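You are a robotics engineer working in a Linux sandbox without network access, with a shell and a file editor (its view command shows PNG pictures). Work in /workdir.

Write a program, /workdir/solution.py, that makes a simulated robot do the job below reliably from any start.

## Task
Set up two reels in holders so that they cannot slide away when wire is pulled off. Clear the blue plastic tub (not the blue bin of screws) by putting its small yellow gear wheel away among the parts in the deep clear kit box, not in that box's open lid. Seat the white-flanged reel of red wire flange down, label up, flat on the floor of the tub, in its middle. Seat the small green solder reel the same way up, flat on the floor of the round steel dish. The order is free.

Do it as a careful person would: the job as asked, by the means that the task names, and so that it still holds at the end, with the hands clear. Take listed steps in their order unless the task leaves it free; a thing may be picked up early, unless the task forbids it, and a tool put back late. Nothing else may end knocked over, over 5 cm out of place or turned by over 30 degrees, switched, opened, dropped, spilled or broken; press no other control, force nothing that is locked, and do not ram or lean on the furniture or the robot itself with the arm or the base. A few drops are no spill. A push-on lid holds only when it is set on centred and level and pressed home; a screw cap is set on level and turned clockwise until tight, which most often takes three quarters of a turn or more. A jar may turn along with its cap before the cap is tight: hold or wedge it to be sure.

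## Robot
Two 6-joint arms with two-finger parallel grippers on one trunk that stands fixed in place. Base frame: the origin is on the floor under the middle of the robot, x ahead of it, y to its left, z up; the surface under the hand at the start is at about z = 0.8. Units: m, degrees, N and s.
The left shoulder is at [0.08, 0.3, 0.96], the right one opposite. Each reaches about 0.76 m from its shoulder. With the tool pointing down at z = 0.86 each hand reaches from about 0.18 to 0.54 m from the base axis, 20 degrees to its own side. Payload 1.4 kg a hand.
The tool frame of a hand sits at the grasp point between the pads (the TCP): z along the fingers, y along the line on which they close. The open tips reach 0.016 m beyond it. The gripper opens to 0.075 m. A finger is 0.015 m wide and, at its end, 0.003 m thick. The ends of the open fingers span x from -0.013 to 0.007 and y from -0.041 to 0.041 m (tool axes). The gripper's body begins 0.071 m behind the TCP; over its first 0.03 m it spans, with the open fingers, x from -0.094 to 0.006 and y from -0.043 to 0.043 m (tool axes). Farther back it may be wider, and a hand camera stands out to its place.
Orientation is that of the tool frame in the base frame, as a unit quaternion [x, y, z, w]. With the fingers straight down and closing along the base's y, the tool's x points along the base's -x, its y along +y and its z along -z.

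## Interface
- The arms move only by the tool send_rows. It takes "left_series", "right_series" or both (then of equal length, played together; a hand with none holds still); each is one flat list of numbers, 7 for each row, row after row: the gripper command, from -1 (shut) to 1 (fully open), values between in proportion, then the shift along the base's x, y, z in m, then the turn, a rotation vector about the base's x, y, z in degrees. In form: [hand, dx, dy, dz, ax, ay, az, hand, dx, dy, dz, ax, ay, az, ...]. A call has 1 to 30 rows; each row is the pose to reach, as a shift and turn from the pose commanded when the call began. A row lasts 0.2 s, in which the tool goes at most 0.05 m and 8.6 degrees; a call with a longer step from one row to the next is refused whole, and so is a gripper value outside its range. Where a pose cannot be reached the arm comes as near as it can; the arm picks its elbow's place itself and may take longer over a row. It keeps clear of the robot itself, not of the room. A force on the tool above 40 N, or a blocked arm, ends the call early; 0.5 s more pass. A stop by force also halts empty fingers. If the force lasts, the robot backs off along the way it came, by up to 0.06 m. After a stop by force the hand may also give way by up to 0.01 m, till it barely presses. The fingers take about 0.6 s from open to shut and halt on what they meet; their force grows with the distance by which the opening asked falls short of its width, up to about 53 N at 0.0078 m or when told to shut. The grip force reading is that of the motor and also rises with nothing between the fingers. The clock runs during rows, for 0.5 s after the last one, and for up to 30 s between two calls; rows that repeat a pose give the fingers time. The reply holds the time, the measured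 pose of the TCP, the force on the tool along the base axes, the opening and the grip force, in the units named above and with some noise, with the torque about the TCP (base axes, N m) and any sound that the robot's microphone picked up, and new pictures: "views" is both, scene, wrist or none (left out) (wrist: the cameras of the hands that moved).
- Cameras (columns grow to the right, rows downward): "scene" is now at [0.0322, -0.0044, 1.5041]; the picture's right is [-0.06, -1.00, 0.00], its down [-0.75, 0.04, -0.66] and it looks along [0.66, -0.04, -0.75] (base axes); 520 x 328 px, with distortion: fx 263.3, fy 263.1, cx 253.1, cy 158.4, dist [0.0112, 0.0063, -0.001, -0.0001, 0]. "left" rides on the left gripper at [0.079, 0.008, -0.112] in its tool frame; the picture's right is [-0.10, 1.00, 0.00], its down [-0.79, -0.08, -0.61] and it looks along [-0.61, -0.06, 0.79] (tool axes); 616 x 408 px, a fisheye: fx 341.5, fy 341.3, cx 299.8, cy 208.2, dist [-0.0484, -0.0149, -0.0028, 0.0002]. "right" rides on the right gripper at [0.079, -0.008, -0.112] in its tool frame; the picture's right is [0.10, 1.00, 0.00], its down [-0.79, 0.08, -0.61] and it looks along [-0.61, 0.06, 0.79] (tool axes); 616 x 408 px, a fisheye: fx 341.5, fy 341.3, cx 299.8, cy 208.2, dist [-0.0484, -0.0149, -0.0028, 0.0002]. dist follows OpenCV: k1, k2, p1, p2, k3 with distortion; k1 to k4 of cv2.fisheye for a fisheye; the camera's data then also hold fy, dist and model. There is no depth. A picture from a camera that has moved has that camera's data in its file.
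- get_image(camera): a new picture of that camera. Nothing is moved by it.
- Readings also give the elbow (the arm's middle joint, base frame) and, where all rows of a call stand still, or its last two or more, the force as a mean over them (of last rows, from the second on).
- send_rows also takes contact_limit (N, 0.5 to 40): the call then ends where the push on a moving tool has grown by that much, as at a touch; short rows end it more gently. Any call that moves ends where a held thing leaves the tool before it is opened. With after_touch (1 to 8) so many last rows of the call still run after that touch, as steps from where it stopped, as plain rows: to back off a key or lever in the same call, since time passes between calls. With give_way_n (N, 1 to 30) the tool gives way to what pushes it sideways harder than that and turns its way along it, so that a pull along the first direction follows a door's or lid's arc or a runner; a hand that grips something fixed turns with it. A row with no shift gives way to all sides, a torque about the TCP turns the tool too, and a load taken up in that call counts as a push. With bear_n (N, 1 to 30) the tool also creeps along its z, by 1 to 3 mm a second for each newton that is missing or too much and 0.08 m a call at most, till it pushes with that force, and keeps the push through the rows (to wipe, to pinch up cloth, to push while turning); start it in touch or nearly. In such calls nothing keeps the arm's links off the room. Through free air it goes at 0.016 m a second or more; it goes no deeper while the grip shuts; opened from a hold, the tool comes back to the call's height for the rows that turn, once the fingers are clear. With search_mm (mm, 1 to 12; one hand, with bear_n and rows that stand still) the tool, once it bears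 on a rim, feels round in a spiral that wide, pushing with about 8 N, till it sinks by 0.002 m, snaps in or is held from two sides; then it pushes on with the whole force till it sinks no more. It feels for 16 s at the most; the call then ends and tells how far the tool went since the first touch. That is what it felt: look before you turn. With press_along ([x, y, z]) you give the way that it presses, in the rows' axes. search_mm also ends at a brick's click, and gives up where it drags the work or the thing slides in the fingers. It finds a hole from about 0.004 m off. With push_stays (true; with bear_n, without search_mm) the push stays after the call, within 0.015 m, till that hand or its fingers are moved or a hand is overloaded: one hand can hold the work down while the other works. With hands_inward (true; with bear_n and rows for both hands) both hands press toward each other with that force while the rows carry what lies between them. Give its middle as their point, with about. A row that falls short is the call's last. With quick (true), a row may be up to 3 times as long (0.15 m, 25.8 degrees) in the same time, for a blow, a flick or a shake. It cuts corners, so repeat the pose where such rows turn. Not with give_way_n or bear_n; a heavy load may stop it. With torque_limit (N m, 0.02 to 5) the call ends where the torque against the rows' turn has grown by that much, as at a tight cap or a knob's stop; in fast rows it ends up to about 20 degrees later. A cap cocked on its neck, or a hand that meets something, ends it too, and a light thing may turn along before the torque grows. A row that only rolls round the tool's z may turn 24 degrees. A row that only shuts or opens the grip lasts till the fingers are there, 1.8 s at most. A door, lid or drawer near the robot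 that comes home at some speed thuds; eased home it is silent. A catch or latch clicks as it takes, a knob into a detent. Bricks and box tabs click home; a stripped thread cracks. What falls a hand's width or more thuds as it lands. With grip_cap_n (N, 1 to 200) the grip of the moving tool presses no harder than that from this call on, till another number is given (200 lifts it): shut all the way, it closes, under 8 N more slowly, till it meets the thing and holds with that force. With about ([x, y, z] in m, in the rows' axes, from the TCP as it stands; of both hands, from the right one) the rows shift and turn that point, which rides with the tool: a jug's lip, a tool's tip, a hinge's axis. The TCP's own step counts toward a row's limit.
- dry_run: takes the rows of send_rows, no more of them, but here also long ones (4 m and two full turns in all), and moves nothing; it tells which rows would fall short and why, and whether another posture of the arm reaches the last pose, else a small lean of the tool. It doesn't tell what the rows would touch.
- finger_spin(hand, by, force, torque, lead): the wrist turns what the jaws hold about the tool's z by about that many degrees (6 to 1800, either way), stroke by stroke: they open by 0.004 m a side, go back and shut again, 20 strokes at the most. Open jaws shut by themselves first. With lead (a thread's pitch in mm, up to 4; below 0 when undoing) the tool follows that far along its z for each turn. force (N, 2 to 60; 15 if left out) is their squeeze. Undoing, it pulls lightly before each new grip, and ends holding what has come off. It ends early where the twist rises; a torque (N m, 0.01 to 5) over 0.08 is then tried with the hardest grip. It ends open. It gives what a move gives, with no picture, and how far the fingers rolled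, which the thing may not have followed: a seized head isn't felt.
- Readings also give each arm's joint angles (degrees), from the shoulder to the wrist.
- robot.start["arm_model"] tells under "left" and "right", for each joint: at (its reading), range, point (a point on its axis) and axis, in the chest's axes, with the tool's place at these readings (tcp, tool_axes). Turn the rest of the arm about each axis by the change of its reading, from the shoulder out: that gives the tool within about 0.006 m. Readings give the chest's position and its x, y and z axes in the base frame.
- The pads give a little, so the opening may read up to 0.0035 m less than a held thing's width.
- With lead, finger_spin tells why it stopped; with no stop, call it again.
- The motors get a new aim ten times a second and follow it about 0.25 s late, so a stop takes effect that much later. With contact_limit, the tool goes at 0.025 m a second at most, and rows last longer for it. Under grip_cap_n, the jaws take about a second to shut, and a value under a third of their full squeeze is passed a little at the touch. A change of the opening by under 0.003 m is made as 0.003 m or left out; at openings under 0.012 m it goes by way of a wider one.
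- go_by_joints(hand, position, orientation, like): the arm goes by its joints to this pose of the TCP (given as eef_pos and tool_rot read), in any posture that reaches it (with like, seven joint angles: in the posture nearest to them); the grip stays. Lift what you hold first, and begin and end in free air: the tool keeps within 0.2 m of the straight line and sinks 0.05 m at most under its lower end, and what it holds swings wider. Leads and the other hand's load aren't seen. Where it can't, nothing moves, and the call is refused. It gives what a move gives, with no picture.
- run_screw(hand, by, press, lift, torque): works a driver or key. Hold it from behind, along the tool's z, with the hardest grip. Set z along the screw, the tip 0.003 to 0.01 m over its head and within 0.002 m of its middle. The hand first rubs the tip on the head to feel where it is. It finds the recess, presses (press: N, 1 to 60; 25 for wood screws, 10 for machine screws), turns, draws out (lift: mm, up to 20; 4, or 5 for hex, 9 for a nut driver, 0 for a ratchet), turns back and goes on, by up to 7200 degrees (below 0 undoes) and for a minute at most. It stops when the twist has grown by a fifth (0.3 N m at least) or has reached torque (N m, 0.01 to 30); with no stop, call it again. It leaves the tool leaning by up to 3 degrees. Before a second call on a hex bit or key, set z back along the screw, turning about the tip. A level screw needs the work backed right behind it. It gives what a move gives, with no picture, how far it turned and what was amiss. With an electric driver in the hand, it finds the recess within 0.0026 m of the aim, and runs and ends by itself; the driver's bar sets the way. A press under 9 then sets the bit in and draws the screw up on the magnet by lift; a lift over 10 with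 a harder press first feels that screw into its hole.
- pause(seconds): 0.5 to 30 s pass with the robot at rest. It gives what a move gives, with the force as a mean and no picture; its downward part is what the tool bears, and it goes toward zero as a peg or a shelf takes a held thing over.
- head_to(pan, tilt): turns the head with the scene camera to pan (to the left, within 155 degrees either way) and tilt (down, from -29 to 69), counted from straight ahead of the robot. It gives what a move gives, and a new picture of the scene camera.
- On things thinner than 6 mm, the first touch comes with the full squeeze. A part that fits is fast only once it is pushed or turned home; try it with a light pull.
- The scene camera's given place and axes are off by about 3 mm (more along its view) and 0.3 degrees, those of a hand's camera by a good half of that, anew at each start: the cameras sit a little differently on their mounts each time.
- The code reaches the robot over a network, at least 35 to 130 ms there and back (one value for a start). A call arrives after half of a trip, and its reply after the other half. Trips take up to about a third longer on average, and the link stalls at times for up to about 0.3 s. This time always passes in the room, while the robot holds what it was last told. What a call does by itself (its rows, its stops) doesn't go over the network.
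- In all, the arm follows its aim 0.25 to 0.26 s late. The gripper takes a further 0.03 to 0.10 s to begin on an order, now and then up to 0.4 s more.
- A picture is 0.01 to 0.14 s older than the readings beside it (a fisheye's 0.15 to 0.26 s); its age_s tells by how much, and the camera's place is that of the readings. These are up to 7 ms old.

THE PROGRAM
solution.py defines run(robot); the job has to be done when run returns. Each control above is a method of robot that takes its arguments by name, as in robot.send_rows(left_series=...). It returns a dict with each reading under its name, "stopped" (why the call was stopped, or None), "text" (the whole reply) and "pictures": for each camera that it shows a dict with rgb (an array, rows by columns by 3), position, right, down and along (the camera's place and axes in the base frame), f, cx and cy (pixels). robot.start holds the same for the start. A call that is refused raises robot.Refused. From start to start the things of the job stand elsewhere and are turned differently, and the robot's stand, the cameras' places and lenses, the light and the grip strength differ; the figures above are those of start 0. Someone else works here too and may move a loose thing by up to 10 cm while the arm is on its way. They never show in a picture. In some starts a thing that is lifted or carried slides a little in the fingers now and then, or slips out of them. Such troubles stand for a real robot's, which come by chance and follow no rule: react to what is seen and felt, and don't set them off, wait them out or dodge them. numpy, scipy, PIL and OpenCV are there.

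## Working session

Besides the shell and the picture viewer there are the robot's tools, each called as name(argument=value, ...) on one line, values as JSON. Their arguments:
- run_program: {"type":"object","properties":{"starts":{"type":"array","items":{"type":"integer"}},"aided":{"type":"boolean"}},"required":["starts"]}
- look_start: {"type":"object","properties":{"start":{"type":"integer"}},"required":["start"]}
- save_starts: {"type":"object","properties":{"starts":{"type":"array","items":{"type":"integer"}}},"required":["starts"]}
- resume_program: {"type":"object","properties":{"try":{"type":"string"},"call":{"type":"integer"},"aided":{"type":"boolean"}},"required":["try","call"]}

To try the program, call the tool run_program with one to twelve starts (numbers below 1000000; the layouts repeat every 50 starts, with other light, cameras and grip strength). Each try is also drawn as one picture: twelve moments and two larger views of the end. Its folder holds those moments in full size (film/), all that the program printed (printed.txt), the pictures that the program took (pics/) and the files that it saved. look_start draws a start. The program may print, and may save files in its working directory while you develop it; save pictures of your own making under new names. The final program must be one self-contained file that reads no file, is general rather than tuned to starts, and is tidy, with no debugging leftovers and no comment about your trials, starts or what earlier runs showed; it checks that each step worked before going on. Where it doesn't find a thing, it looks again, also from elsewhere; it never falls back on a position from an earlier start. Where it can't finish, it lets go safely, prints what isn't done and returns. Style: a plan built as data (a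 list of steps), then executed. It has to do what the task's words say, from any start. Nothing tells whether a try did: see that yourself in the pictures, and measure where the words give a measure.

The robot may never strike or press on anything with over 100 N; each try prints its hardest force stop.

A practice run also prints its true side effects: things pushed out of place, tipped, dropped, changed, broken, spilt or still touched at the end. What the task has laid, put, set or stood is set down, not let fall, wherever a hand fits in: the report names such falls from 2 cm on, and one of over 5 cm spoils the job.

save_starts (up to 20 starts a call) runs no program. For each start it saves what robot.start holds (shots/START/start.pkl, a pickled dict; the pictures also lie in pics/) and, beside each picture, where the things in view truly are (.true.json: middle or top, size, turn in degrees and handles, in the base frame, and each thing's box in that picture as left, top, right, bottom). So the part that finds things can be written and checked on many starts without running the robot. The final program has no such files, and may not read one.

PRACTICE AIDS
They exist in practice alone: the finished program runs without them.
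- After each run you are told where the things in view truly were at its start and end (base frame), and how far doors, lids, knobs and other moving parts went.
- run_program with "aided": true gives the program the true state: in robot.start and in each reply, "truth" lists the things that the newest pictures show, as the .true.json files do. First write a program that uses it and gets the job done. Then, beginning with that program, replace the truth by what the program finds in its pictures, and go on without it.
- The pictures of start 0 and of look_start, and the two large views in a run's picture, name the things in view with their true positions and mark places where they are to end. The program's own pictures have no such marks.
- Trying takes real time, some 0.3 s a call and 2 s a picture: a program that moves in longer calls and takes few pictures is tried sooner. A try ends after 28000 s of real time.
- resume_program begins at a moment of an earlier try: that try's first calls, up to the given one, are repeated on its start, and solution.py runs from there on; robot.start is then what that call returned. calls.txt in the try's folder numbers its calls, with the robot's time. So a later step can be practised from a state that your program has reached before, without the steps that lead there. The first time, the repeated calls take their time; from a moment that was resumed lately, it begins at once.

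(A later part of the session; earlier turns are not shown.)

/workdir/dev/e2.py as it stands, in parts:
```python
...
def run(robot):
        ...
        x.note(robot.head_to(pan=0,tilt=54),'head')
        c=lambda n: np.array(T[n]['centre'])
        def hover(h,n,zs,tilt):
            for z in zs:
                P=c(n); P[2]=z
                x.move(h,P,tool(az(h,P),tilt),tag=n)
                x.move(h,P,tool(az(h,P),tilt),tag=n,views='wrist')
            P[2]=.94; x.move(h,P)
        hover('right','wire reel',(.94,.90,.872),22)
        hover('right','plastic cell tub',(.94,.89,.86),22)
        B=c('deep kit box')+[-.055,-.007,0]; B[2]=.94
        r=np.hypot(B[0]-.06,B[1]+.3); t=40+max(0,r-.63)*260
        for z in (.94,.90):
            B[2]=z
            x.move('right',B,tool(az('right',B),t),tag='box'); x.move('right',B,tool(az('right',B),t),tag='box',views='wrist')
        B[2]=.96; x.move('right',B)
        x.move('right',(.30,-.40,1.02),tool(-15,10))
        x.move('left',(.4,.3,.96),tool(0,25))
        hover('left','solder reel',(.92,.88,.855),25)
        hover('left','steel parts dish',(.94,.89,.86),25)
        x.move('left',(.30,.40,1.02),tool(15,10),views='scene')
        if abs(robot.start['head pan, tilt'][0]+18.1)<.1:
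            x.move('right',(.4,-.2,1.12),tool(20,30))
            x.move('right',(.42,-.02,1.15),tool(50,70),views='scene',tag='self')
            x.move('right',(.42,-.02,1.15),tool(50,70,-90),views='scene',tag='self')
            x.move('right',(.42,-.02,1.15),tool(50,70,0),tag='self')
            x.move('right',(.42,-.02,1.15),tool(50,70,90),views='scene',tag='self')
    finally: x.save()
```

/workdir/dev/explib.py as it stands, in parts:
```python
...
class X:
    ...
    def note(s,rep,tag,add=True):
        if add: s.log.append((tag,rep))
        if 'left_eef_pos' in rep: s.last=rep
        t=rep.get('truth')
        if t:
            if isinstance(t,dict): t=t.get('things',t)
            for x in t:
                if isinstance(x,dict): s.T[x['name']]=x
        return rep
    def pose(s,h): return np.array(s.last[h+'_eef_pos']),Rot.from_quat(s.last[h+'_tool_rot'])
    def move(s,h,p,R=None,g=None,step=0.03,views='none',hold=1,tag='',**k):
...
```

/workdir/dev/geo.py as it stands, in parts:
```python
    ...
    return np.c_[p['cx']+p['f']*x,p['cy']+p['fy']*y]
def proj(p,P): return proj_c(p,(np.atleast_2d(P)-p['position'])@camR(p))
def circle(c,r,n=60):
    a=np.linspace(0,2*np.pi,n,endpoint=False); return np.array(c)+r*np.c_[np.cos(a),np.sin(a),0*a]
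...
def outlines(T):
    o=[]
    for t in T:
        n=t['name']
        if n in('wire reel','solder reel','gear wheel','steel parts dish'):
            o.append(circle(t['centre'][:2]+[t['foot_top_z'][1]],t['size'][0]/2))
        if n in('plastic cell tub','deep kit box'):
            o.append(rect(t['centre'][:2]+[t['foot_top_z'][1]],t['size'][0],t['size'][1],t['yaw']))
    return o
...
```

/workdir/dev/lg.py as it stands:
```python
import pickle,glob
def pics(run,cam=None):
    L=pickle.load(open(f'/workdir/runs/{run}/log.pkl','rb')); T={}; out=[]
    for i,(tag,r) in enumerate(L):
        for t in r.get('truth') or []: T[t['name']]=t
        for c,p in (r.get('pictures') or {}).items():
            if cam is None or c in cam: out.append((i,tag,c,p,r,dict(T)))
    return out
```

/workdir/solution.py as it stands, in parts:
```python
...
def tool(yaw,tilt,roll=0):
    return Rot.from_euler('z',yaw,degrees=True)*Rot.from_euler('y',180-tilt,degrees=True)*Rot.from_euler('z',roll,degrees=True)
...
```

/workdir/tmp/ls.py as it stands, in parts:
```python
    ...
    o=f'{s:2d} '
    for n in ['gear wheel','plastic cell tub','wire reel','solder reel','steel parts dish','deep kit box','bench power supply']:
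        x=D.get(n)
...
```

View /workdir/tmp/m.png

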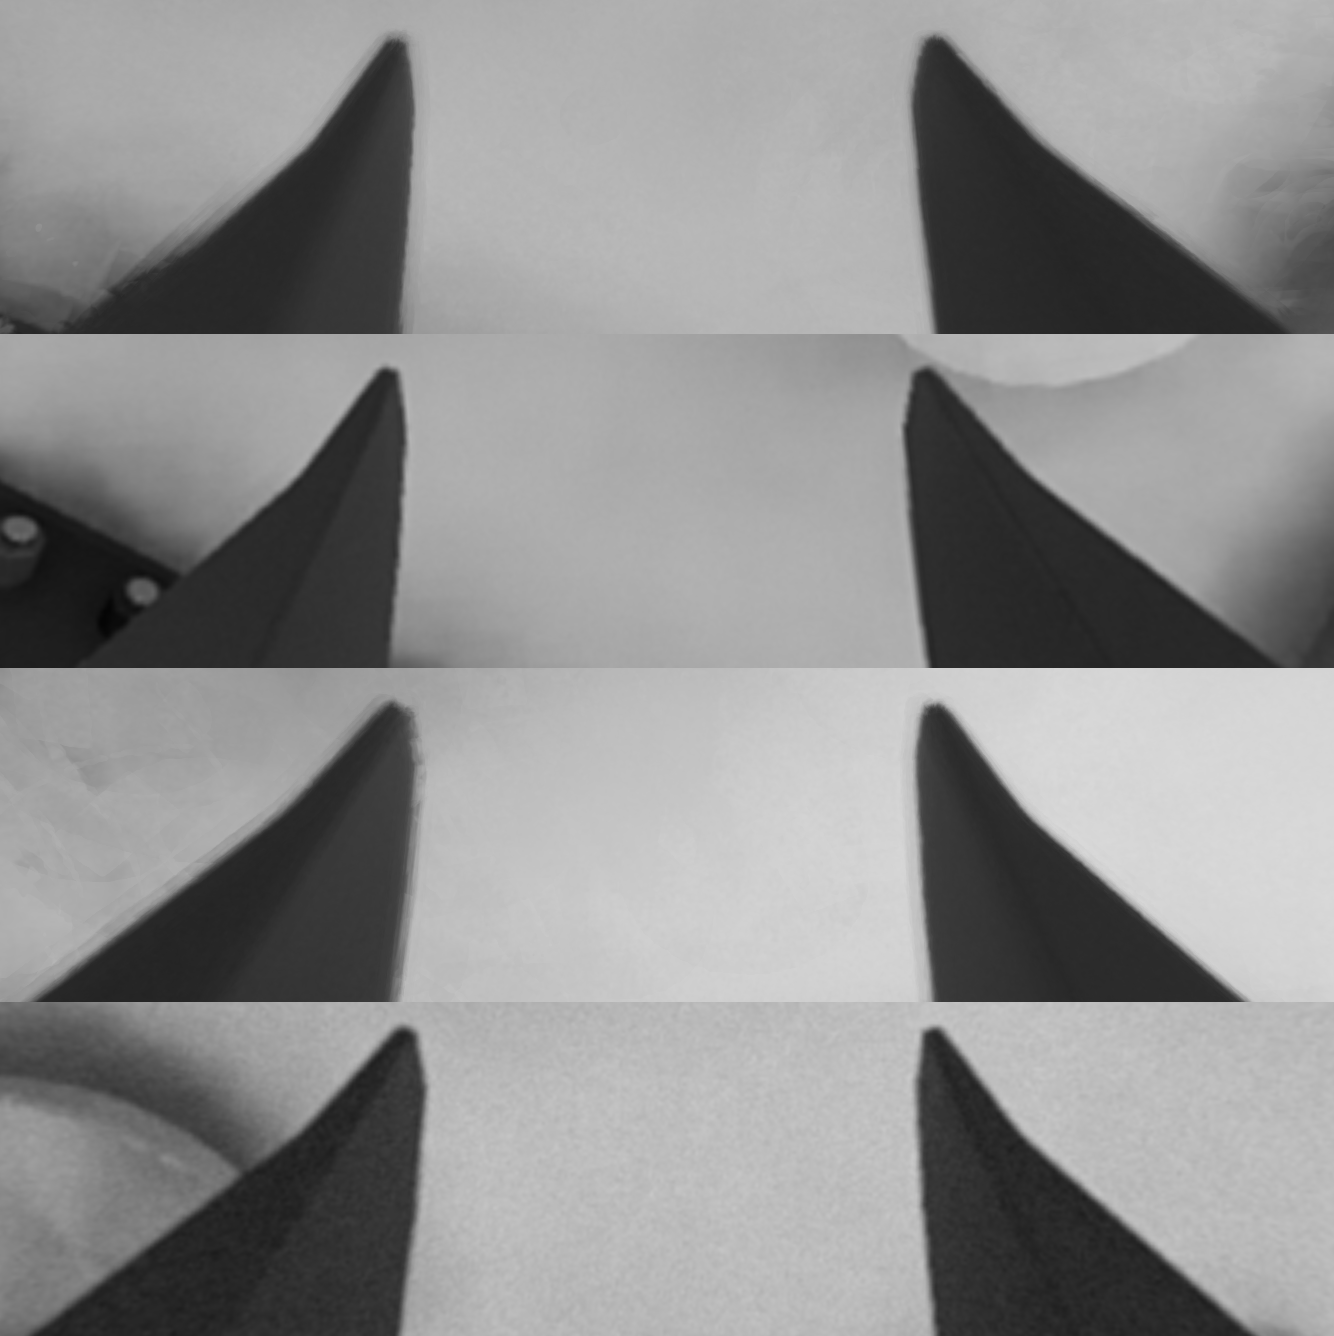

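```bash
cd /workdir; mkdir -p sol; cat > sol/1_shapes.py <<'E'
"""Clear the gear wheel out of the tub and seat two reels in their holders.

Things are found by fitting simple coloured shapes to the pictures: roughly
with the head camera, then exactly, relative to the fingers, with the camera
of the hand that works. The job itself is the list PLAN at the end.
"""
from dataclasses import dataclass, field, replace

import cv2
import numpy as np
from scipy.spatial.transform import Rotation

TABLE = 0.8
UP = np.array([0.0, 0.0, 1.0])


# ------------------------------------------------------------------ geometry

def unit(v):
    v = np.asarray(v, float)
    return v / (np.linalg.norm(v, axis=-1, keepdims=True) + 1e-12)


def turn(vector):
    """Rotation matrix of a rotation vector in degrees."""
    return Rotation.from_rotvec(vector, degrees=True).as_matrix()


def turn_between(a, b):
    """Rotation vector (degrees) that takes orientation a to b."""
    return Rotation.from_matrix(b @ a.T).as_rotvec(degrees=True)


def swing(a, b):
    """The least rotation that takes direction a to direction b."""
    axis = np.cross(a, b)
    return turn(unit(axis) * np.degrees(np.arctan2(np.linalg.norm(axis), np.dot(a, b))))


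def apart(a, b):
    """Distance of two places, seen from above."""
    return float(np.hypot(a[0] - b[0], a[1] - b[1]))


def at_height(place, z):
    return np.array([place[0], place[1], z])


def ramp(x, zero, one):
    return np.clip((x - zero) / (one - zero), 0.0, 1.0)


def cylinder(radius, *heights):
    a = np.linspace(0, 2 * np.pi, 40, endpoint=False)
    return np.vstack([np.c_[radius * np.cos(a), radius * np.sin(a), np.full(40, z)] for z in heights])


def block(length, width, *heights, corner=0.0005, at=(0.0, 0.0), yaw=0.0, pitch=0.0):
    """Corners of a block with rounded upright edges."""
    a = np.radians([quarter + k for quarter in (0, 90, 180, 270) for k in (1, 30, 60, 89)])
    way = np.c_[np.cos(a), np.sin(a)]
    outline = np.sign(way) * [length / 2 - corner, width / 2 - corner] + corner * way
    middle = np.mean(heights)
    points = np.vstack([np.c_[outline, np.full(16, z - middle)] for z in heights])
    return points @ (turn(UP * yaw) @ turn([pitch, 0, 0])).T + [at[0], at[1], middle]


# -------------------------------------------------------------------- things

@dataclass(frozen=True, eq=False)
class Kind:
    """What a thing looks like: convex parts (colour, points), with its foot at the origin."""
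    name: str
    parts: tuple
    marks: tuple            # colours to know it by; the first is searched for
    size: tuple             # length, width, height
    period: float = 0.0     # turn after which it looks the same; 0 for a round thing
    sure: float = 0.4       # least score at which it counts as seen


@dataclass
class Thing:
    """A thing of some kind at some place."""
    kind: Kind
    foot: np.ndarray
    axes: np.ndarray = field(default_factory=lambda: np.eye(3))
    score: float = 0.0

    def world(self, points):
        return np.asarray(points) @ self.axes.T + self.foot

    def local(self, points):
        return (np.asarray(points) - self.foot) @ self.axes

    @property
    def up(self):
        return self.axes[:, 2]

    @property
    def top(self):
        return self.world([0, 0, self.kind.size[2]])

    @property
    def middle(self):
        return self.world([0, 0, self.kind.size[2] / 2])

    @property
    def lean(self):
        return float(np.degrees(np.arccos(np.clip(self.up[2], -1, 1))))


def reel(name, radius, height, wound, flange, wire, marks):
    return Kind(name, (("hole", cylinder(0.006, -0.0002)),
                       (flange, cylinder(radius, 0, 0.002)),
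                       (wire, cylinder(wound, 0.002, height - 0.002)),
                       (flange, cylinder(radius, height - 0.002, height)),
                       ("hole", cylinder(0.006, height + 0.0002))),
                marks, (2 * radius, 2 * radius, height))


WIRE = reel("wire reel", 0.035, 0.045, 0.029, "plain", "red", ("red", "hole"))
SOLDER = reel("solder reel", 0.026, 0.027, 0.021, "green", "steel", ("green",))
GEAR = Kind("gear wheel", (("yellow", cylinder(0.0125, 0.001, 0.004)), ("yellow", cylinder(0.005, 0.004, 0.01))),
            ("yellow",), (0.026, 0.026, 0.01))
TUB = Kind("tub", (("blue", block(0.084, 0.1, 0, 0.036, corner=0.007)),
                   ("inside", block(0.079, 0.095, 0.0361, corner=0.005))),
           ("blue",), (0.084, 0.1, 0.036), period=180)
DISH = Kind("dish", (("steel", np.vstack([cylinder(0.056, 0.012), cylinder(0.064, 0.029)])),
                     ("steel", cylinder(0.0625, 0.03))), (), (0.13, 0.13, 0.03))
BOX = Kind("kit box", (("blue", block(0.04, 0.04, 0.05, at=(0.028, 0.02), yaw=13, pitch=16)),
                       ("navy", block(0.024, 0.012, 0.038, 0.06, at=(0.002, -0.058), yaw=16)),
                       ("red", block(0.02, 0.02, 0.038, 0.05, at=(-0.02, 0.045))),
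                       ("dark", block(0.016, 0.019, 0.038, 0.055, at=(-0.011, 0.003), yaw=13)),
                       ("dark", block(0.013, 0.036, 0.038, 0.065, at=(-0.064, 0.017))),
                       ("green", block(0.003, 0.044, 0.04, 0.061, at=(-0.075, 0.076)))),
           ("blue", "navy", "red", "dark"), (0.177, 0.218, 0.055), period=360, sure=0.3)
SUPPLY = Kind("power supply", (("plain", block(0.131, 0.171, 0, 0.129)),
                               ("dark", block(0.001, 0.171, 0.005, 0.129, at=(-0.066, 0)))),
              ("dark",), (0.131, 0.171, 0.129), period=360)
TUB_FLOOR, DISH_FLOOR, BOX_FLOOR = 0.004, 0.014, 0.038


def finger_tips(gap):
    """The ends of both fingers, in the tool's axes."""
    tip = np.array([[0.0055, 0, 0.016], [-0.005, 0, 0.016], [0.0055, 0.003, 0.016], [-0.005, 0.003, 0.016],
                    [-0.018, 0, -0.001], [0.006, 0, -0.001], [0.006, 0.008, -0.001]]) + [0, gap / 2, 0]
    return Kind("fingers", (("dark", tip), ("dark", tip * [1, -1, 1])), ("dark",), (0.02, gap, 0.016))


def hand_parts(gap):
    """Convex parts that together cover what a hand's camera sees of the hand."""
    tip = finger_tips(gap).parts[0][1]
    root = np.array([[x, gap / 2 + y, -0.055] for x in (-0.075, 0.006) for y in (0, 0.034)])
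    finger = np.vstack([tip[4:], root])
    body = block(0.1, 0.15, -0.1, -0.052, at=(-0.044, 0))
    return [tip, finger, tip * [1, -1, 1], finger * [1, -1, 1], body]
E
cat > sol/2_vision.py <<'E'


# -------------------------------------------------------------------- vision

# How much of a colour a pixel has (for edges), and whether it is of that colour (for areas).
TONES = {
    "red": lambda r, g, b: r - (g + b) / 2,
    "green": lambda r, g, b: 2.5 * (g - (r + b) / 2),
    "blue": lambda r, g, b: b - r,
    "navy": lambda r, g, b: b - (r + g) / 2,
    "yellow": lambda r, g, b: (r + g) / 2 - b,
    "dark": lambda r, g, b: -(r + g + b) / 6,
    "hole": lambda r, g, b: -(r + g + b) / 6,
}
COLOURS = {
    "red": lambda r, g, b, v: ramp((r - np.maximum(g, b) - abs(g - b)) / v, 0.15, 0.45),
    "green": lambda r, g, b, v: ramp((g - np.maximum(r, b)) / v, 0.03, 0.12),
    "blue": lambda r, g, b, v: ramp(np.minimum(b - r, 3 * (g - r)) / v, 0.1, 0.25),
    "navy": lambda r, g, b, v: ramp((b - np.maximum(r, g)) / v, 0.15, 0.4),
    "yellow": lambda r, g, b, v: ramp((np.minimum(r, g) - b - abs(r - g)) / v, 0.08, 0.25),
    "dark": lambda r, g, b, v: ramp(v, 0.6, 0.4),
    "hole": lambda r, g, b, v: ramp(v, 0.95, 0.5),
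}


class View:
    """A picture, balanced so that the table is white, and the camera that took it."""

    def __init__(self, picture, shift=(0, 0, 0)):
        u, _, vt = np.linalg.svd(np.array([picture["right"], picture["down"], picture["along"]], float).T)
        self.axes = u @ vt
        self.eye = np.asarray(picture["position"], float) + self.axes @ shift
        self.focal = picture["f"]
        self.lens = np.array([[picture["f"], 0, picture["cx"]],
                              [0, picture.get("fy", picture["f"]), picture["cy"]], [0, 0, 1.0]])
        self.dist = np.asarray(picture.get("dist", np.zeros(5)), float)
        self.fisheye = picture.get("model") == "fisheye"
        rgb = cv2.GaussianBlur(picture["rgb"].astype(np.float32), (0, 0), 0.9 if self.fisheye else 0.5)
        some = rgb[::4, ::4].reshape(-1, 3)
        light = some.mean(axis=1)
        low, high = np.percentile(light, [60, 92])
        self.rgb = rgb / np.median(some[(light >= low) & (light <= high)], axis=0)
        self.grey = self.rgb.mean(axis=2)
        self.open = np.zeros(self.grey.shape, np.float32)
        self.open[2:-2, 2:-2] = 1
        if self.fisheye:
            self.open[cv2.dilate((picture["rgb"].max(axis=2) < 3).astype(np.uint8), np.ones((7, 7))) > 0] = 0
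        self.layers = {}

    def project(self, points):
        x, y, z = ((np.reshape(points, (-1, 3)) - self.eye) @ self.axes).T
        k = self.dist
        if self.fisheye:
            r = np.hypot(x, y) + 1e-12
            angle = np.minimum(np.arctan2(r, z), 1.45)
            scale = angle * np.polyval([k[3], k[2], k[1], k[0], 1], angle ** 2) / r
            x, y = x * scale, y * scale
        else:
            x, y = x / np.maximum(z, 0.01), y / np.maximum(z, 0.01)
            r2 = np.minimum(x * x + y * y, 3.0)
            scale = np.polyval([k[4], k[1], k[0], 1], r2)
            x, y = (x * scale + 2 * k[2] * x * y + k[3] * (r2 + 2 * x * x),
                    y * scale + 2 * k[3] * x * y + k[2] * (r2 + 2 * y * y))
        return np.c_[x, y] * np.diag(self.lens)[:2] + self.lens[:2, 2]

    def rays(self, pixels):
        undistort = cv2.fisheye.undistortPoints if self.fisheye else cv2.undistortPoints
        flat = undistort(np.reshape(pixels, (-1, 1, 2)).astype(float), self.lens, self.dist)[:, 0]
        return unit(np.c_[flat, np.ones(len(flat))]) @ self.axes.T

    def on_level(self, ray, z):
        """Where a ray meets the level z."""
        return self.eye + ray * (z - self.eye[2]) / min(ray[2], -0.05)

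    def tone(self, colour):
        if colour not in TONES:
            return np.zeros_like(self.grey)
        if ("tone", colour) not in self.layers:
            self.layers["tone", colour] = TONES[colour](*cv2.split(self.rgb))
        return self.layers["tone", colour]

    def share(self, colour):
        if colour not in self.layers:
            self.layers[colour] = COLOURS[colour](*cv2.split(self.rgb), self.grey + 0.08).astype(np.float32)
        return self.layers[colour]

    def hide(self, parts, margin=4):
        """Leave out of all fits what these convex parts cover."""
        for points in parts:
            centre = points.mean(axis=0)
            for a, b in zip(*np.triu_indices(len(points), 1)) if len(points) < 12 else [(0, 0)]:
                points = np.vstack([points, (points[a] + points[b]) / 2, centre])
            outline = cv2.convexHull(np.clip(self.project(points), -2000, 2000).astype(np.int32))
            cv2.fillConvexPoly(self.open, outline, 0)
            cv2.polylines(self.open, [outline], True, 0, 2 * margin)


def sample(layer, pixels):
    """Values of a picture layer at an array of pixel places."""
    pixels = np.asarray(pixels, np.float32)
    grid = pixels if pixels.ndim == 3 else pixels[None]
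    return cv2.remap(layer, grid, None, cv2.INTER_LINEAR).reshape(pixels.shape[:-1])


class Outline:
    """How a thing would look from a camera: the outlines of its parts, the farthest first."""

    def __init__(self, view, thing):
        self.view = view
        self.axes = swing(UP, unit(thing.middle - view.eye))
        self.parts = []
        placed = [(colour, thing.world(points)) for colour, points in thing.kind.parts]
        for colour, points in sorted(placed, key=lambda p: -np.linalg.norm(p[1].mean(axis=0) - view.eye)):
            flat = self.flatten(points)
            order = cv2.convexHull((flat * 1000).astype(np.float32), returnPoints=False)[:, 0]
            self.parts.append((colour, points[order], flat[order]))

    def flatten(self, points):
        seen = (points - self.view.eye) @ self.axes
        return seen[:, :2] / np.maximum(seen[:, 2:], 0.005)

    def raise_(self, flat):
        return self.view.eye + np.c_[flat, np.ones(len(flat))] @ self.axes.T

    def owner(self, flat):
        """Number of the part that shows at each place, or -1."""
        owner = np.full(len(flat), -1)
        for number, (_, _, corners) in enumerate(self.parts):
            side = np.roll(corners, -1, axis=0) - corners
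            outward = np.c_[side[:, 1], -side[:, 0]]
            owner[(flat @ outward.T <= (corners * outward).sum(axis=1)).all(axis=1)] = number
        return owner

    def colour_of(self, owner):
        return np.array([part[0] for part in self.parts] + ["table"])[owner]

    def patch(self, colour, count=18):
        """Rays on and around the parts of a colour: points, pixels, the colour due at each."""
        corners = np.vstack([part[2] for part in self.parts if part[0] == colour][-1 if colour == "hole" else 0:])
        low, high = corners.min(axis=0), corners.max(axis=0)
        margin = 0.15 * (high - low) + 1.5 / self.view.focal
        flat = np.stack(np.meshgrid(*np.linspace(low - margin, high + margin, count).T), axis=-1).reshape(-1, 2)
        points = self.raise_(flat)
        return points, self.view.project(points), self.colour_of(self.owner(flat))

    def borders(self):
        """Points on the borders that show, their outward normals in the picture, the colours on both sides."""
        pixel = 1 / self.view.focal
        for number, (colour, points, flat) in enumerate(self.parts):
            side = np.roll(flat, -1, axis=0) - flat
            run = np.r_[0, np.cumsum(np.linalg.norm(side, axis=1) + 1e-9)]
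            count = int(np.clip(run[-1] / pixel / 2, 12, 110))
            along = (np.arange(count) + 0.5) * run[-1] / count
            k = np.searchsorted(run, along) - 1
            share = ((along - run[k]) / (run[k + 1] - run[k]))[:, None]
            places = points[k] + share * (np.roll(points, -1, axis=0)[k] - points[k])
            here, outward = self.flatten(places), unit(np.c_[side[k, 1], -side[k, 0]])
            beyond = self.owner(here + outward * pixel)
            shows = (self.owner(here - outward * pixel * 0.3) == number) & (beyond < number)
            ahead = self.view.project(self.raise_(here + unit(side[k]) * pixel)) - self.view.project(places)
            normals = unit(np.c_[ahead[:, 1], -ahead[:, 0]])
            others = self.colour_of(beyond)
            for other in sorted(set(others[shows])):
                chosen = shows & (others == other)
                yield places[chosen], normals[chosen], colour, other


def likeness(view, thing):
    """How well the picture shows the thing's colours where they are due, from 0 to 1."""
    outline, scores = Outline(view, thing), []
    for colour in thing.kind.marks:
        _, pixels, due = outline.patch(colour)
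        free, has = sample(view.open, pixels) > 0.99, sample(view.share(colour), pixels)
        on, off = due == colour, (due != colour) & (due != "inside")
        if (on & free).sum() < max(3, 0.25 * on.sum()) or not (off & free).any():
            scores.append(0.0)
        else:
            scores.append(max(0.0, has[on & free].mean() - has[off & free].mean()))
    return float((np.mean(scores) + min(scores)) / 2)


def find_edges(view, thing, reach):
    """Match border points of a thing to edges within reach (pixels): points, normals, edges, weights."""
    steps = np.arange(-reach - 1, reach + 1.01, 0.5)
    found = []
    for points, normals, inner, outer in Outline(view, thing).borders():
        coloured = inner in TONES or outer in TONES
        if (inner == outer and coloured) or (not coloured and thing.kind.marks and reach > 2):
            continue
        pixels = view.project(points)
        lines = pixels[:, None] + steps[:, None] * normals[:, None]
        if inner == "hole":
            outer = "table"
        values = sample(view.tone(inner), lines) - sample(view.tone(outer), lines) if coloured \
            else sample(view.grey, lines)
        fall = (values[:, :-2] - values[:, 2:]) * (sample(view.open, lines)[:, 1:-1] > 0.99)
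        fall = fall if coloured else abs(fall) / 2
        best = (fall * (1 - 0.4 * (steps[1:-1] / reach) ** 2))[:, 1:-1].argmax(axis=1) + 1
        before, peak, after = (fall[np.arange(len(best)), best + k] for k in (-1, 0, 1))
        offset = np.clip(0.5 * (before - after) / np.minimum(before - 2 * peak + after, -1e-6), -1, 1)
        weight = ramp(peak, 0.008, 0.04) * (peak >= np.maximum(before, after) - 0.002) * (before != 0) * (after != 0)
        keep = sample(view.open, pixels) > 0.99
        edges = pixels + (steps[best + 1] + 0.5 * offset)[:, None] * normals
        found.append((points[keep], normals[keep], edges[keep], weight[keep]))
    return [np.concatenate(column) for column in zip(*found)] if found else [np.zeros(0)] * 4


def fit(view, start, reaches, lean=0.0, rise=0.0, slide=0.05, spin=20.0):
    """Move a thing till its borders lie on the picture's edges.

    lean and spin (degrees), rise and slide (m) tell how far it may be from where it starts.
    """
    doubt = np.maximum([slide, slide, rise, lean, lean, spin if start.kind.period else 0], 1e-6)
    pivot, change, thing, held = start.top, np.zeros(6), start, 0.0

    def moved(by):
        rotation = turn(by[3:] * doubt[3:])
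        return replace(start, foot=pivot + rotation @ (start.foot - pivot) + by[:3] * doubt[:3],
                       axes=rotation @ start.axes)

    for reach in reaches:
        points, normals, edges, weights = find_edges(view, thing, reach)
        if weights.sum() < 5:
            break
        local = thing.local(points)

        def misses(by):
            return ((view.project(moved(by).world(local)) - edges) * normals).sum(axis=1)

        slopes = np.array([(misses(change + 0.001 * e) - misses(change)) / 0.001 for e in np.eye(6)]).T
        for spread in (reach / 2, reach / 3, reach / 4):
            miss = misses(change)
            trust = weights / (1 + (miss / max(spread, 0.5)) ** 2) / max(1.5, reach) ** 2
            change = change - np.linalg.solve(slopes.T @ (slopes * trust[:, None]) + np.eye(6),
                                              slopes.T @ (trust * miss) + change)
        thing, held = moved(change), float(np.mean(weights * (abs(misses(change)) < 1.5)))
    return replace(thing, score=likeness(view, thing) if thing.kind.marks else held)


def blobs(view, colour, least):
    """Mean rays and solid angles of the patches of a colour."""
    mask = ((view.share(colour) > 0.5) & (view.open > 0)).astype(np.uint8)
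    mask = cv2.morphologyEx(mask, cv2.MORPH_CLOSE, np.ones((3, 3), np.uint8))
    _, _, stats, centres = cv2.connectedComponentsWithStats(mask)
    return [(view.rays(centre)[0], area) for centre, area in zip(centres[1:], stats[1:, cv2.CC_STAT_AREA])
            if area >= least]


def on_bench(place):
    return 0.15 < place[0] < 0.95 and abs(place[1]) < 0.7


def put_on_blob(view, thing, ray, area):
    """Shift a thing sideways till its first mark lies on a blob; None if the sizes don't agree."""
    colour = thing.kind.marks[0]
    z = np.mean([thing.world(points)[:, 2].mean() for name, points in thing.kind.parts if name == colour])
    goal = view.on_level(ray, z)
    if not on_bench(goal):
        return None
    thing = replace(thing, foot=thing.foot + at_height(goal - thing.middle, 0))
    for _ in range(2):
        points, pixels, due = Outline(view, thing).patch(colour)
        on = (due == colour) | (due == "inside")
        if not on.any():
            return None
        thing = replace(thing, foot=thing.foot + goal - view.on_level(unit(points[on].mean(axis=0) - view.eye), z))
    due_area = on.mean() * cv2.contourArea(cv2.convexHull(pixels.astype(np.float32)))
    return thing if 0.25 < area / (due_area + 1) < 2.5 else None


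def ring_guesses(view, kind, z, around, span, count):
    """Places where the picture, seen from above, shows a grey ring of a thing's size."""
    step = 0.002
    offsets = np.arange(-span - kind.size[0] / 2, span + kind.size[0] / 2, step)
    x, y = np.meshgrid(around[0] + offsets, around[1] + offsets)
    pixels = view.project(np.stack([x, y, np.full(x.shape, z + kind.size[2])], axis=-1)).reshape(*x.shape, 2)
    grey = cv2.GaussianBlur(sample(view.grey, pixels), (0, 0), 0.8)
    usable = sample(view.open * (1 - view.share("blue")), pixels)
    slope = cv2.Sobel(grey, -1, 1, 0) + 1j * cv2.Sobel(grey, -1, 0, 1)
    ways = cv2.erode(usable, np.ones((5, 5))) * slope ** 2 / (abs(slope) ** 2 + 0.15 ** 2)
    near = np.arange(-40, 41) * step
    place = near[None] + 1j * near[:, None] + 1e-9
    ring = np.exp(-0.5 * ((abs(place) - kind.size[0] / 2 + 0.002) / 0.002) ** 2)
    ring = ring / ring.sum() * (place / abs(place)) ** 2
    votes = sum(cv2.filter2D(part(ways).astype(np.float32), -1, part(ring), borderType=cv2.BORDER_CONSTANT)
                for part in (np.real, np.imag))
    guesses = []
    for _ in range(count):
        row, column = np.unravel_index(votes.argmax(), votes.shape)
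        guesses.append(Thing(kind, np.array([x[row, column], y[row, column], z]), score=float(votes.max())))
        cv2.circle(votes, (int(column), int(row)), 10, -1, -1)
    return guesses


def guesses_of(view, kind, z=TABLE):
    """Rough places for an upright thing with its foot at the level z."""
    if not kind.marks:
        return ring_guesses(view, kind, z, (0.5, 0.1), 0.4, 3)
    guesses = []
    for ray, area in blobs(view, kind.marks[0], 60 if view.fisheye else 8):
        turned = [put_on_blob(view, Thing(kind, UP * z, turn(UP * yaw)), ray, area)
                  for yaw in np.arange(0, kind.period or 1, 15)]
        turned = [replace(thing, score=likeness(view, thing)) for thing in turned if thing]
        guesses += sorted(turned, key=lambda thing: -thing.score)[:1]
    return sorted(guesses, key=lambda thing: -thing.score)[:4]
E
cat > dev/vt.py <<'E'
import sys,time,pickle,json,glob
sys.path.insert(0,'/workdir/dev')
exec(''.join(open(f).read() for f in sorted(glob.glob('/workdir/sol/[0-9]_*.py'))))
from lg import pics
np.set_printoptions(precision=1,suppress=True,linewidth=200)
NAMES={'wire reel':WIRE,'solder reel':SOLDER,'gear wheel':GEAR,'plastic cell tub':TUB,'steel parts dish':DISH,'deep kit box':BOX,'bench power supply':SUPPLY}
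def true_thing(t):
    k=NAMES[t['name']]; yaw=t['yaw']+(180 if k is BOX else 90 if k is SUPPLY else 0)
    return Thing(k,np.array(t['centre'][:2]+[t['foot_top_z'][0]]),turn(UP*yaw))
def show(view,things,sc=2,crop=True,size=None,hid=True):
    im=np.clip(view.rgb[:,:,::-1]*200,0,255).astype(np.uint8)
    if hid: im[view.open==0]=im[view.open==0]//2+np.uint8([60,0,60])
    im=cv2.resize(im,None,fx=sc,fy=sc,interpolation=cv2.INTER_CUBIC); A=[]
    for th in things:
        if th is None: continue
        for pts,n,a,b in Outline(view,th).borders():
            uv=(view.project(pts)+.5)*sc-.5; A.append(uv)
            for u in uv: cv2.circle(im,(int(u[0]*4),int(u[1]*4)),3,(0,255,255) if a!='yellow' else (255,0,0),-1,cv2.LINE_AA,2)
    if size:
        A=np.vstack(A) if A else np.array([[im.shape[1]/2,im.shape[0]/2]]); c=(A.min(0)+A.max(0))/2
        im=cv2.getRectSubPix(im,size,(float(int(c[0]))+.5*(1-size[0]%2),float(int(c[1]))+.5*(1-size[1]%2)))
    return im
def mont(ims,cols,f='/workdir/tmp/m.png'):
    ims=list(ims)
    while len(ims)%cols: ims.append(ims[0]*0)
    cv2.imwrite(f,np.vstack([np.hstack(ims[i:i+cols]) for i in range(0,len(ims),cols)]))
def label(im,s): cv2.putText(im,s,(3,14),0,.45,(0,0,255),1,cv2.LINE_AA); return im
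def toolof(r,h): return np.array(r[h+'_eef_pos']),Rotation.from_quat(r[h+'_tool_rot']).as_matrix()
E
cat > tmp/a.py <<'E'
exec(open('/workdir/dev/vt.py').read())
ims=[]
for run in('004_start1','004_start9'):
    P=pics(run,('left','right'))
    for n,n2 in(('wire reel',)*2,('plastic cell tub',)*2,('plastic cell tub','gear wheel'),('solder reel',)*2,('steel parts dish',)*2,('box','deep kit box')):
        i,tag,c,p,r,T=[q for q in P if q[1]==n][-1]
        v=View(p); pos,R=toolof(r,c); v.hide([q@R.T+pos for q in hand_parts(r[c+'_finger_gap'])])
        t0=time.time(); th=true_thing(T[n2]); f=fit(v,th,(16,12,8,4,2,2),lean=4,rise=.006)
        print(n2,(f.top-th.top)*1000,f.up*57.3,round(f.score,2),round(time.time()-t0,3))
        ims.append(show(v,[f],sc={'gear wheel':4,'solder reel':2.5,'wire reel':2}.get(n2,1.6),size=(500,380)))
mont(ims,3)
E
python3 tmp/a.py
```

```text
wire reel [ 0.8  1.7 -2.1] [-1.  -0.9 57.3] 0.86 0.078
plastic cell tub [ 3.5  1.1 -4. ] [-0.5 -1.8 57.3] 0.96 0.041
gear wheel [2.8 2.2 0.1] [ 3.7  1.6 57.2] 0.88 0.033
solder reel [1.4 0.2 0.2] [-1.2 -1.1 57.3] 0.85 0.074
steel parts dish [-2.1  0.6  4.1] [-1.3 -0.9 57.3] 0.67 0.035
deep kit box [ 4.7  1.4 -2. ] [ 2.9 -2.4 57.2] 0.37 0.11
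wire reel [-0.7 -2.2 -1.3] [-1.5  0.  57.3] 0.84 0.071
plastic cell tub [ 0.5 -0.6 -1.8] [-1.4 -0.2 57.3] 0.93 0.043
gear wheel [0.7 0.4 1.3] [ 2.3  2.1 57.2] 0.88 0.033
solder reel [ 5.4 -4.3  6.1] [-5.7  0.9 57. ] 0.82 0.059
steel parts dish [ 8.8 -6.7 -6.5] [-1.9 -1.8 57.2] 0.27 0.025
deep kit box [ 0.4 -2.5  1.8] [-3.8 -0.9 57.2] 0.24 0.087
```

View /workdir/tmp/m.png

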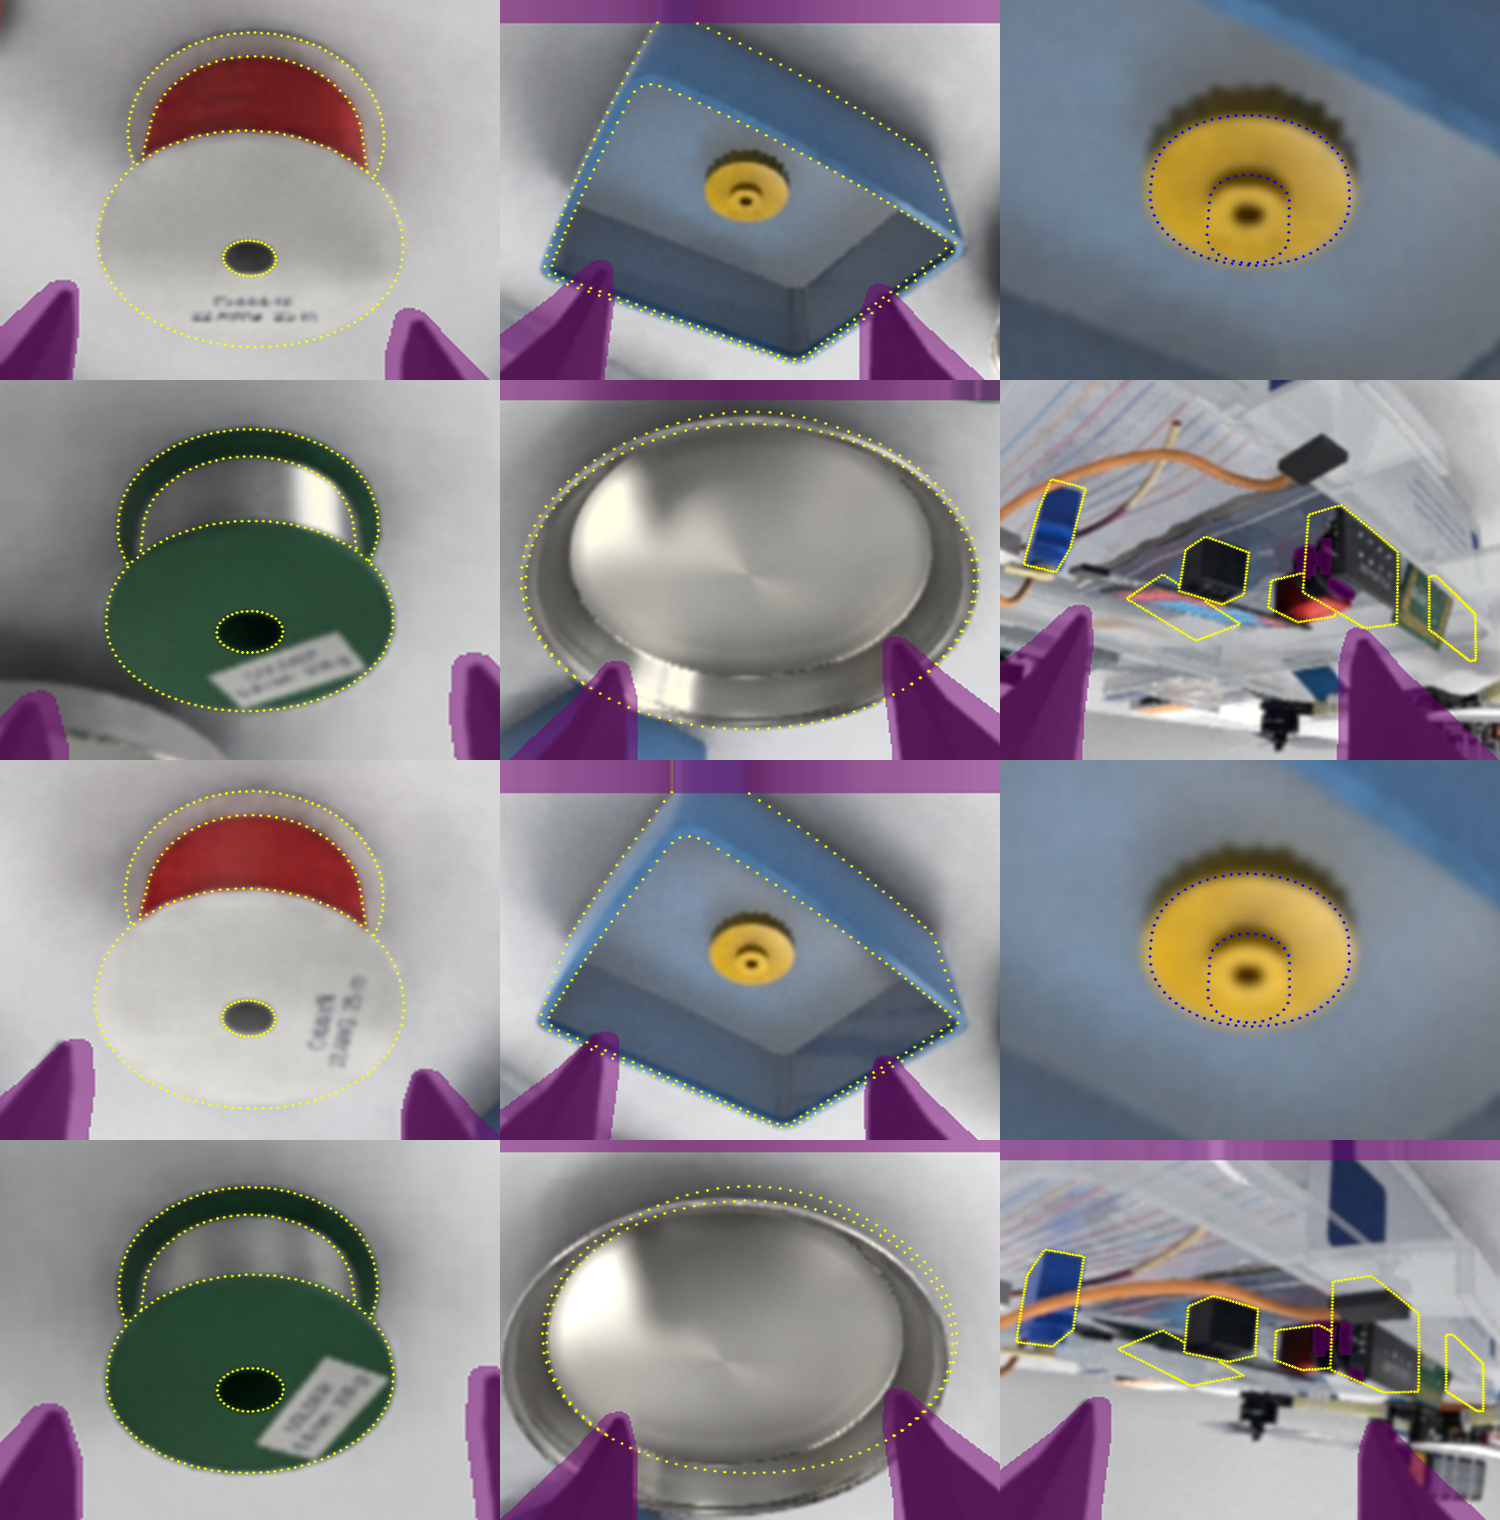

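```bash
cd /workdir
cat > tmp/a.py <<'E'
exec(open('/workdir/dev/vt.py').read())
from scipy.optimize import least_squares
D={}
for run in('003_start0','004_start1','004_start2','004_start4','004_start9'):
    for i,tag,c,p,r,T in pics(run,('left','right')):
        if tag in('wire reel','plastic cell tub','solder reel','steel parts dish','tub','solder','dish','box'):
            v=View(p); pos,R=toolof(r,c); v.hide([q@R.T+pos for q in hand_parts(r[c+'_finger_gap'])])
            D.setdefault({'tub':'plastic cell tub','solder':'solder reel','dish':'steel parts dish'}.get(tag,tag),[]).append((v,T,run,i))
def tune(make,x0,name,tag,its=5,reach=3,first=(16,12,8,4)):
    x=np.array(x0,float); S=[]
    for v,T,_,_ in D[tag]:
        th=fit(v,replace(true_thing(T[name]),kind=make(x)),first,lean=4,rise=.006)
        if th.score>.4: S.append([v,th])
    for it in range(its):
        def res(x):
            o=[]
            for v,th in S:
                f=fit(v,replace(th,kind=make(x)),(reach,2),lean=4,rise=.006)
                P,n,e,w=find_edges(v,f,reach); m=((v.project(P)-e)*n).sum(1)
                o.append((w*np.minimum(m*m,2.25)).sum()/w.sum())
            return np.mean(o)
        b=res(x)
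        for k in range(len(x)):
            h=.4; a=res(x+h*np.eye(len(x))[k]); c=res(x-h*np.eye(len(x))[k])
            st=np.clip(-.5*(a-c)/max(a+c-2*b,1e-4),-2,2)*h; y=x.copy(); y[k]+=st; nb=res(y)
            if nb<b: x,b=y,nb
        for s in S: s[1]=fit(s[0],replace(s[1],kind=make(x)),(4,2),lean=4,rise=.006)
    print(name,len(S),np.round(x,2).tolist(),b); return S
if __name__=='__main__':
  def wire(x):
    x=x/1000
    return replace(WIRE,parts=(("plain",cylinder(.035,0,x[0])),("red",cylinder(x[1],x[0],x[3]-x[0])),("plain",cylinder(.035,x[3]-x[0],x[3])),("hole",cylinder(x[2],x[3]+.0002))))
  tune(wire,[2,29,6,45],'wire reel','wire reel',3)
  def sol(x):
    x=x/1000
    return replace(SOLDER,parts=(("green",cylinder(.026,0,x[0])),("steel",cylinder(x[1],x[0],x[3]-x[0])),("green",cylinder(.026,x[3]-x[0],x[3])),("hole",cylinder(x[2],x[3]+.0002))))
  tune(sol,[2,21,6,27],'solder reel','solder reel',3)
  def tub(x):
    x=x/1000
    return replace(TUB,parts=(("blue",np.vstack([block(.084-x[0],.1-x[0],0,corner=x[1]),block(.084,.1,.036-x[4],.036,corner=x[1])])),("inside",block(.084-x[2],.1-x[2],.0361,corner=x[3]))))
  S=tune(tub,[2,7,6,4,2],'plastic cell tub','plastic cell tub',4)
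  ims=[show(v,[th],sc=3.5,size=(780,600),hid=False) for v,th in S[3:5]]+[show(v,[],sc=3.5,hid=False)[:600,650:650+780] for v,th in S[3:5]]
  mont(ims,2)
E
cp tmp/a.py dev/tune.py; time python3 tmp/a.py
```

```text
wire reel 10 [2.82, 29.25, 5.67, 45.0] 0.0815770920442567
solder reel 14 [1.64, 21.88, 5.73, 26.2] 0.22889680048331584
plastic cell tub 13 [3.6, 6.54, 7.81, 4.99, 2.0] 0.37979124597477043
real	0m25.156s
user	0m24.604s
sys	0m0.700s
```

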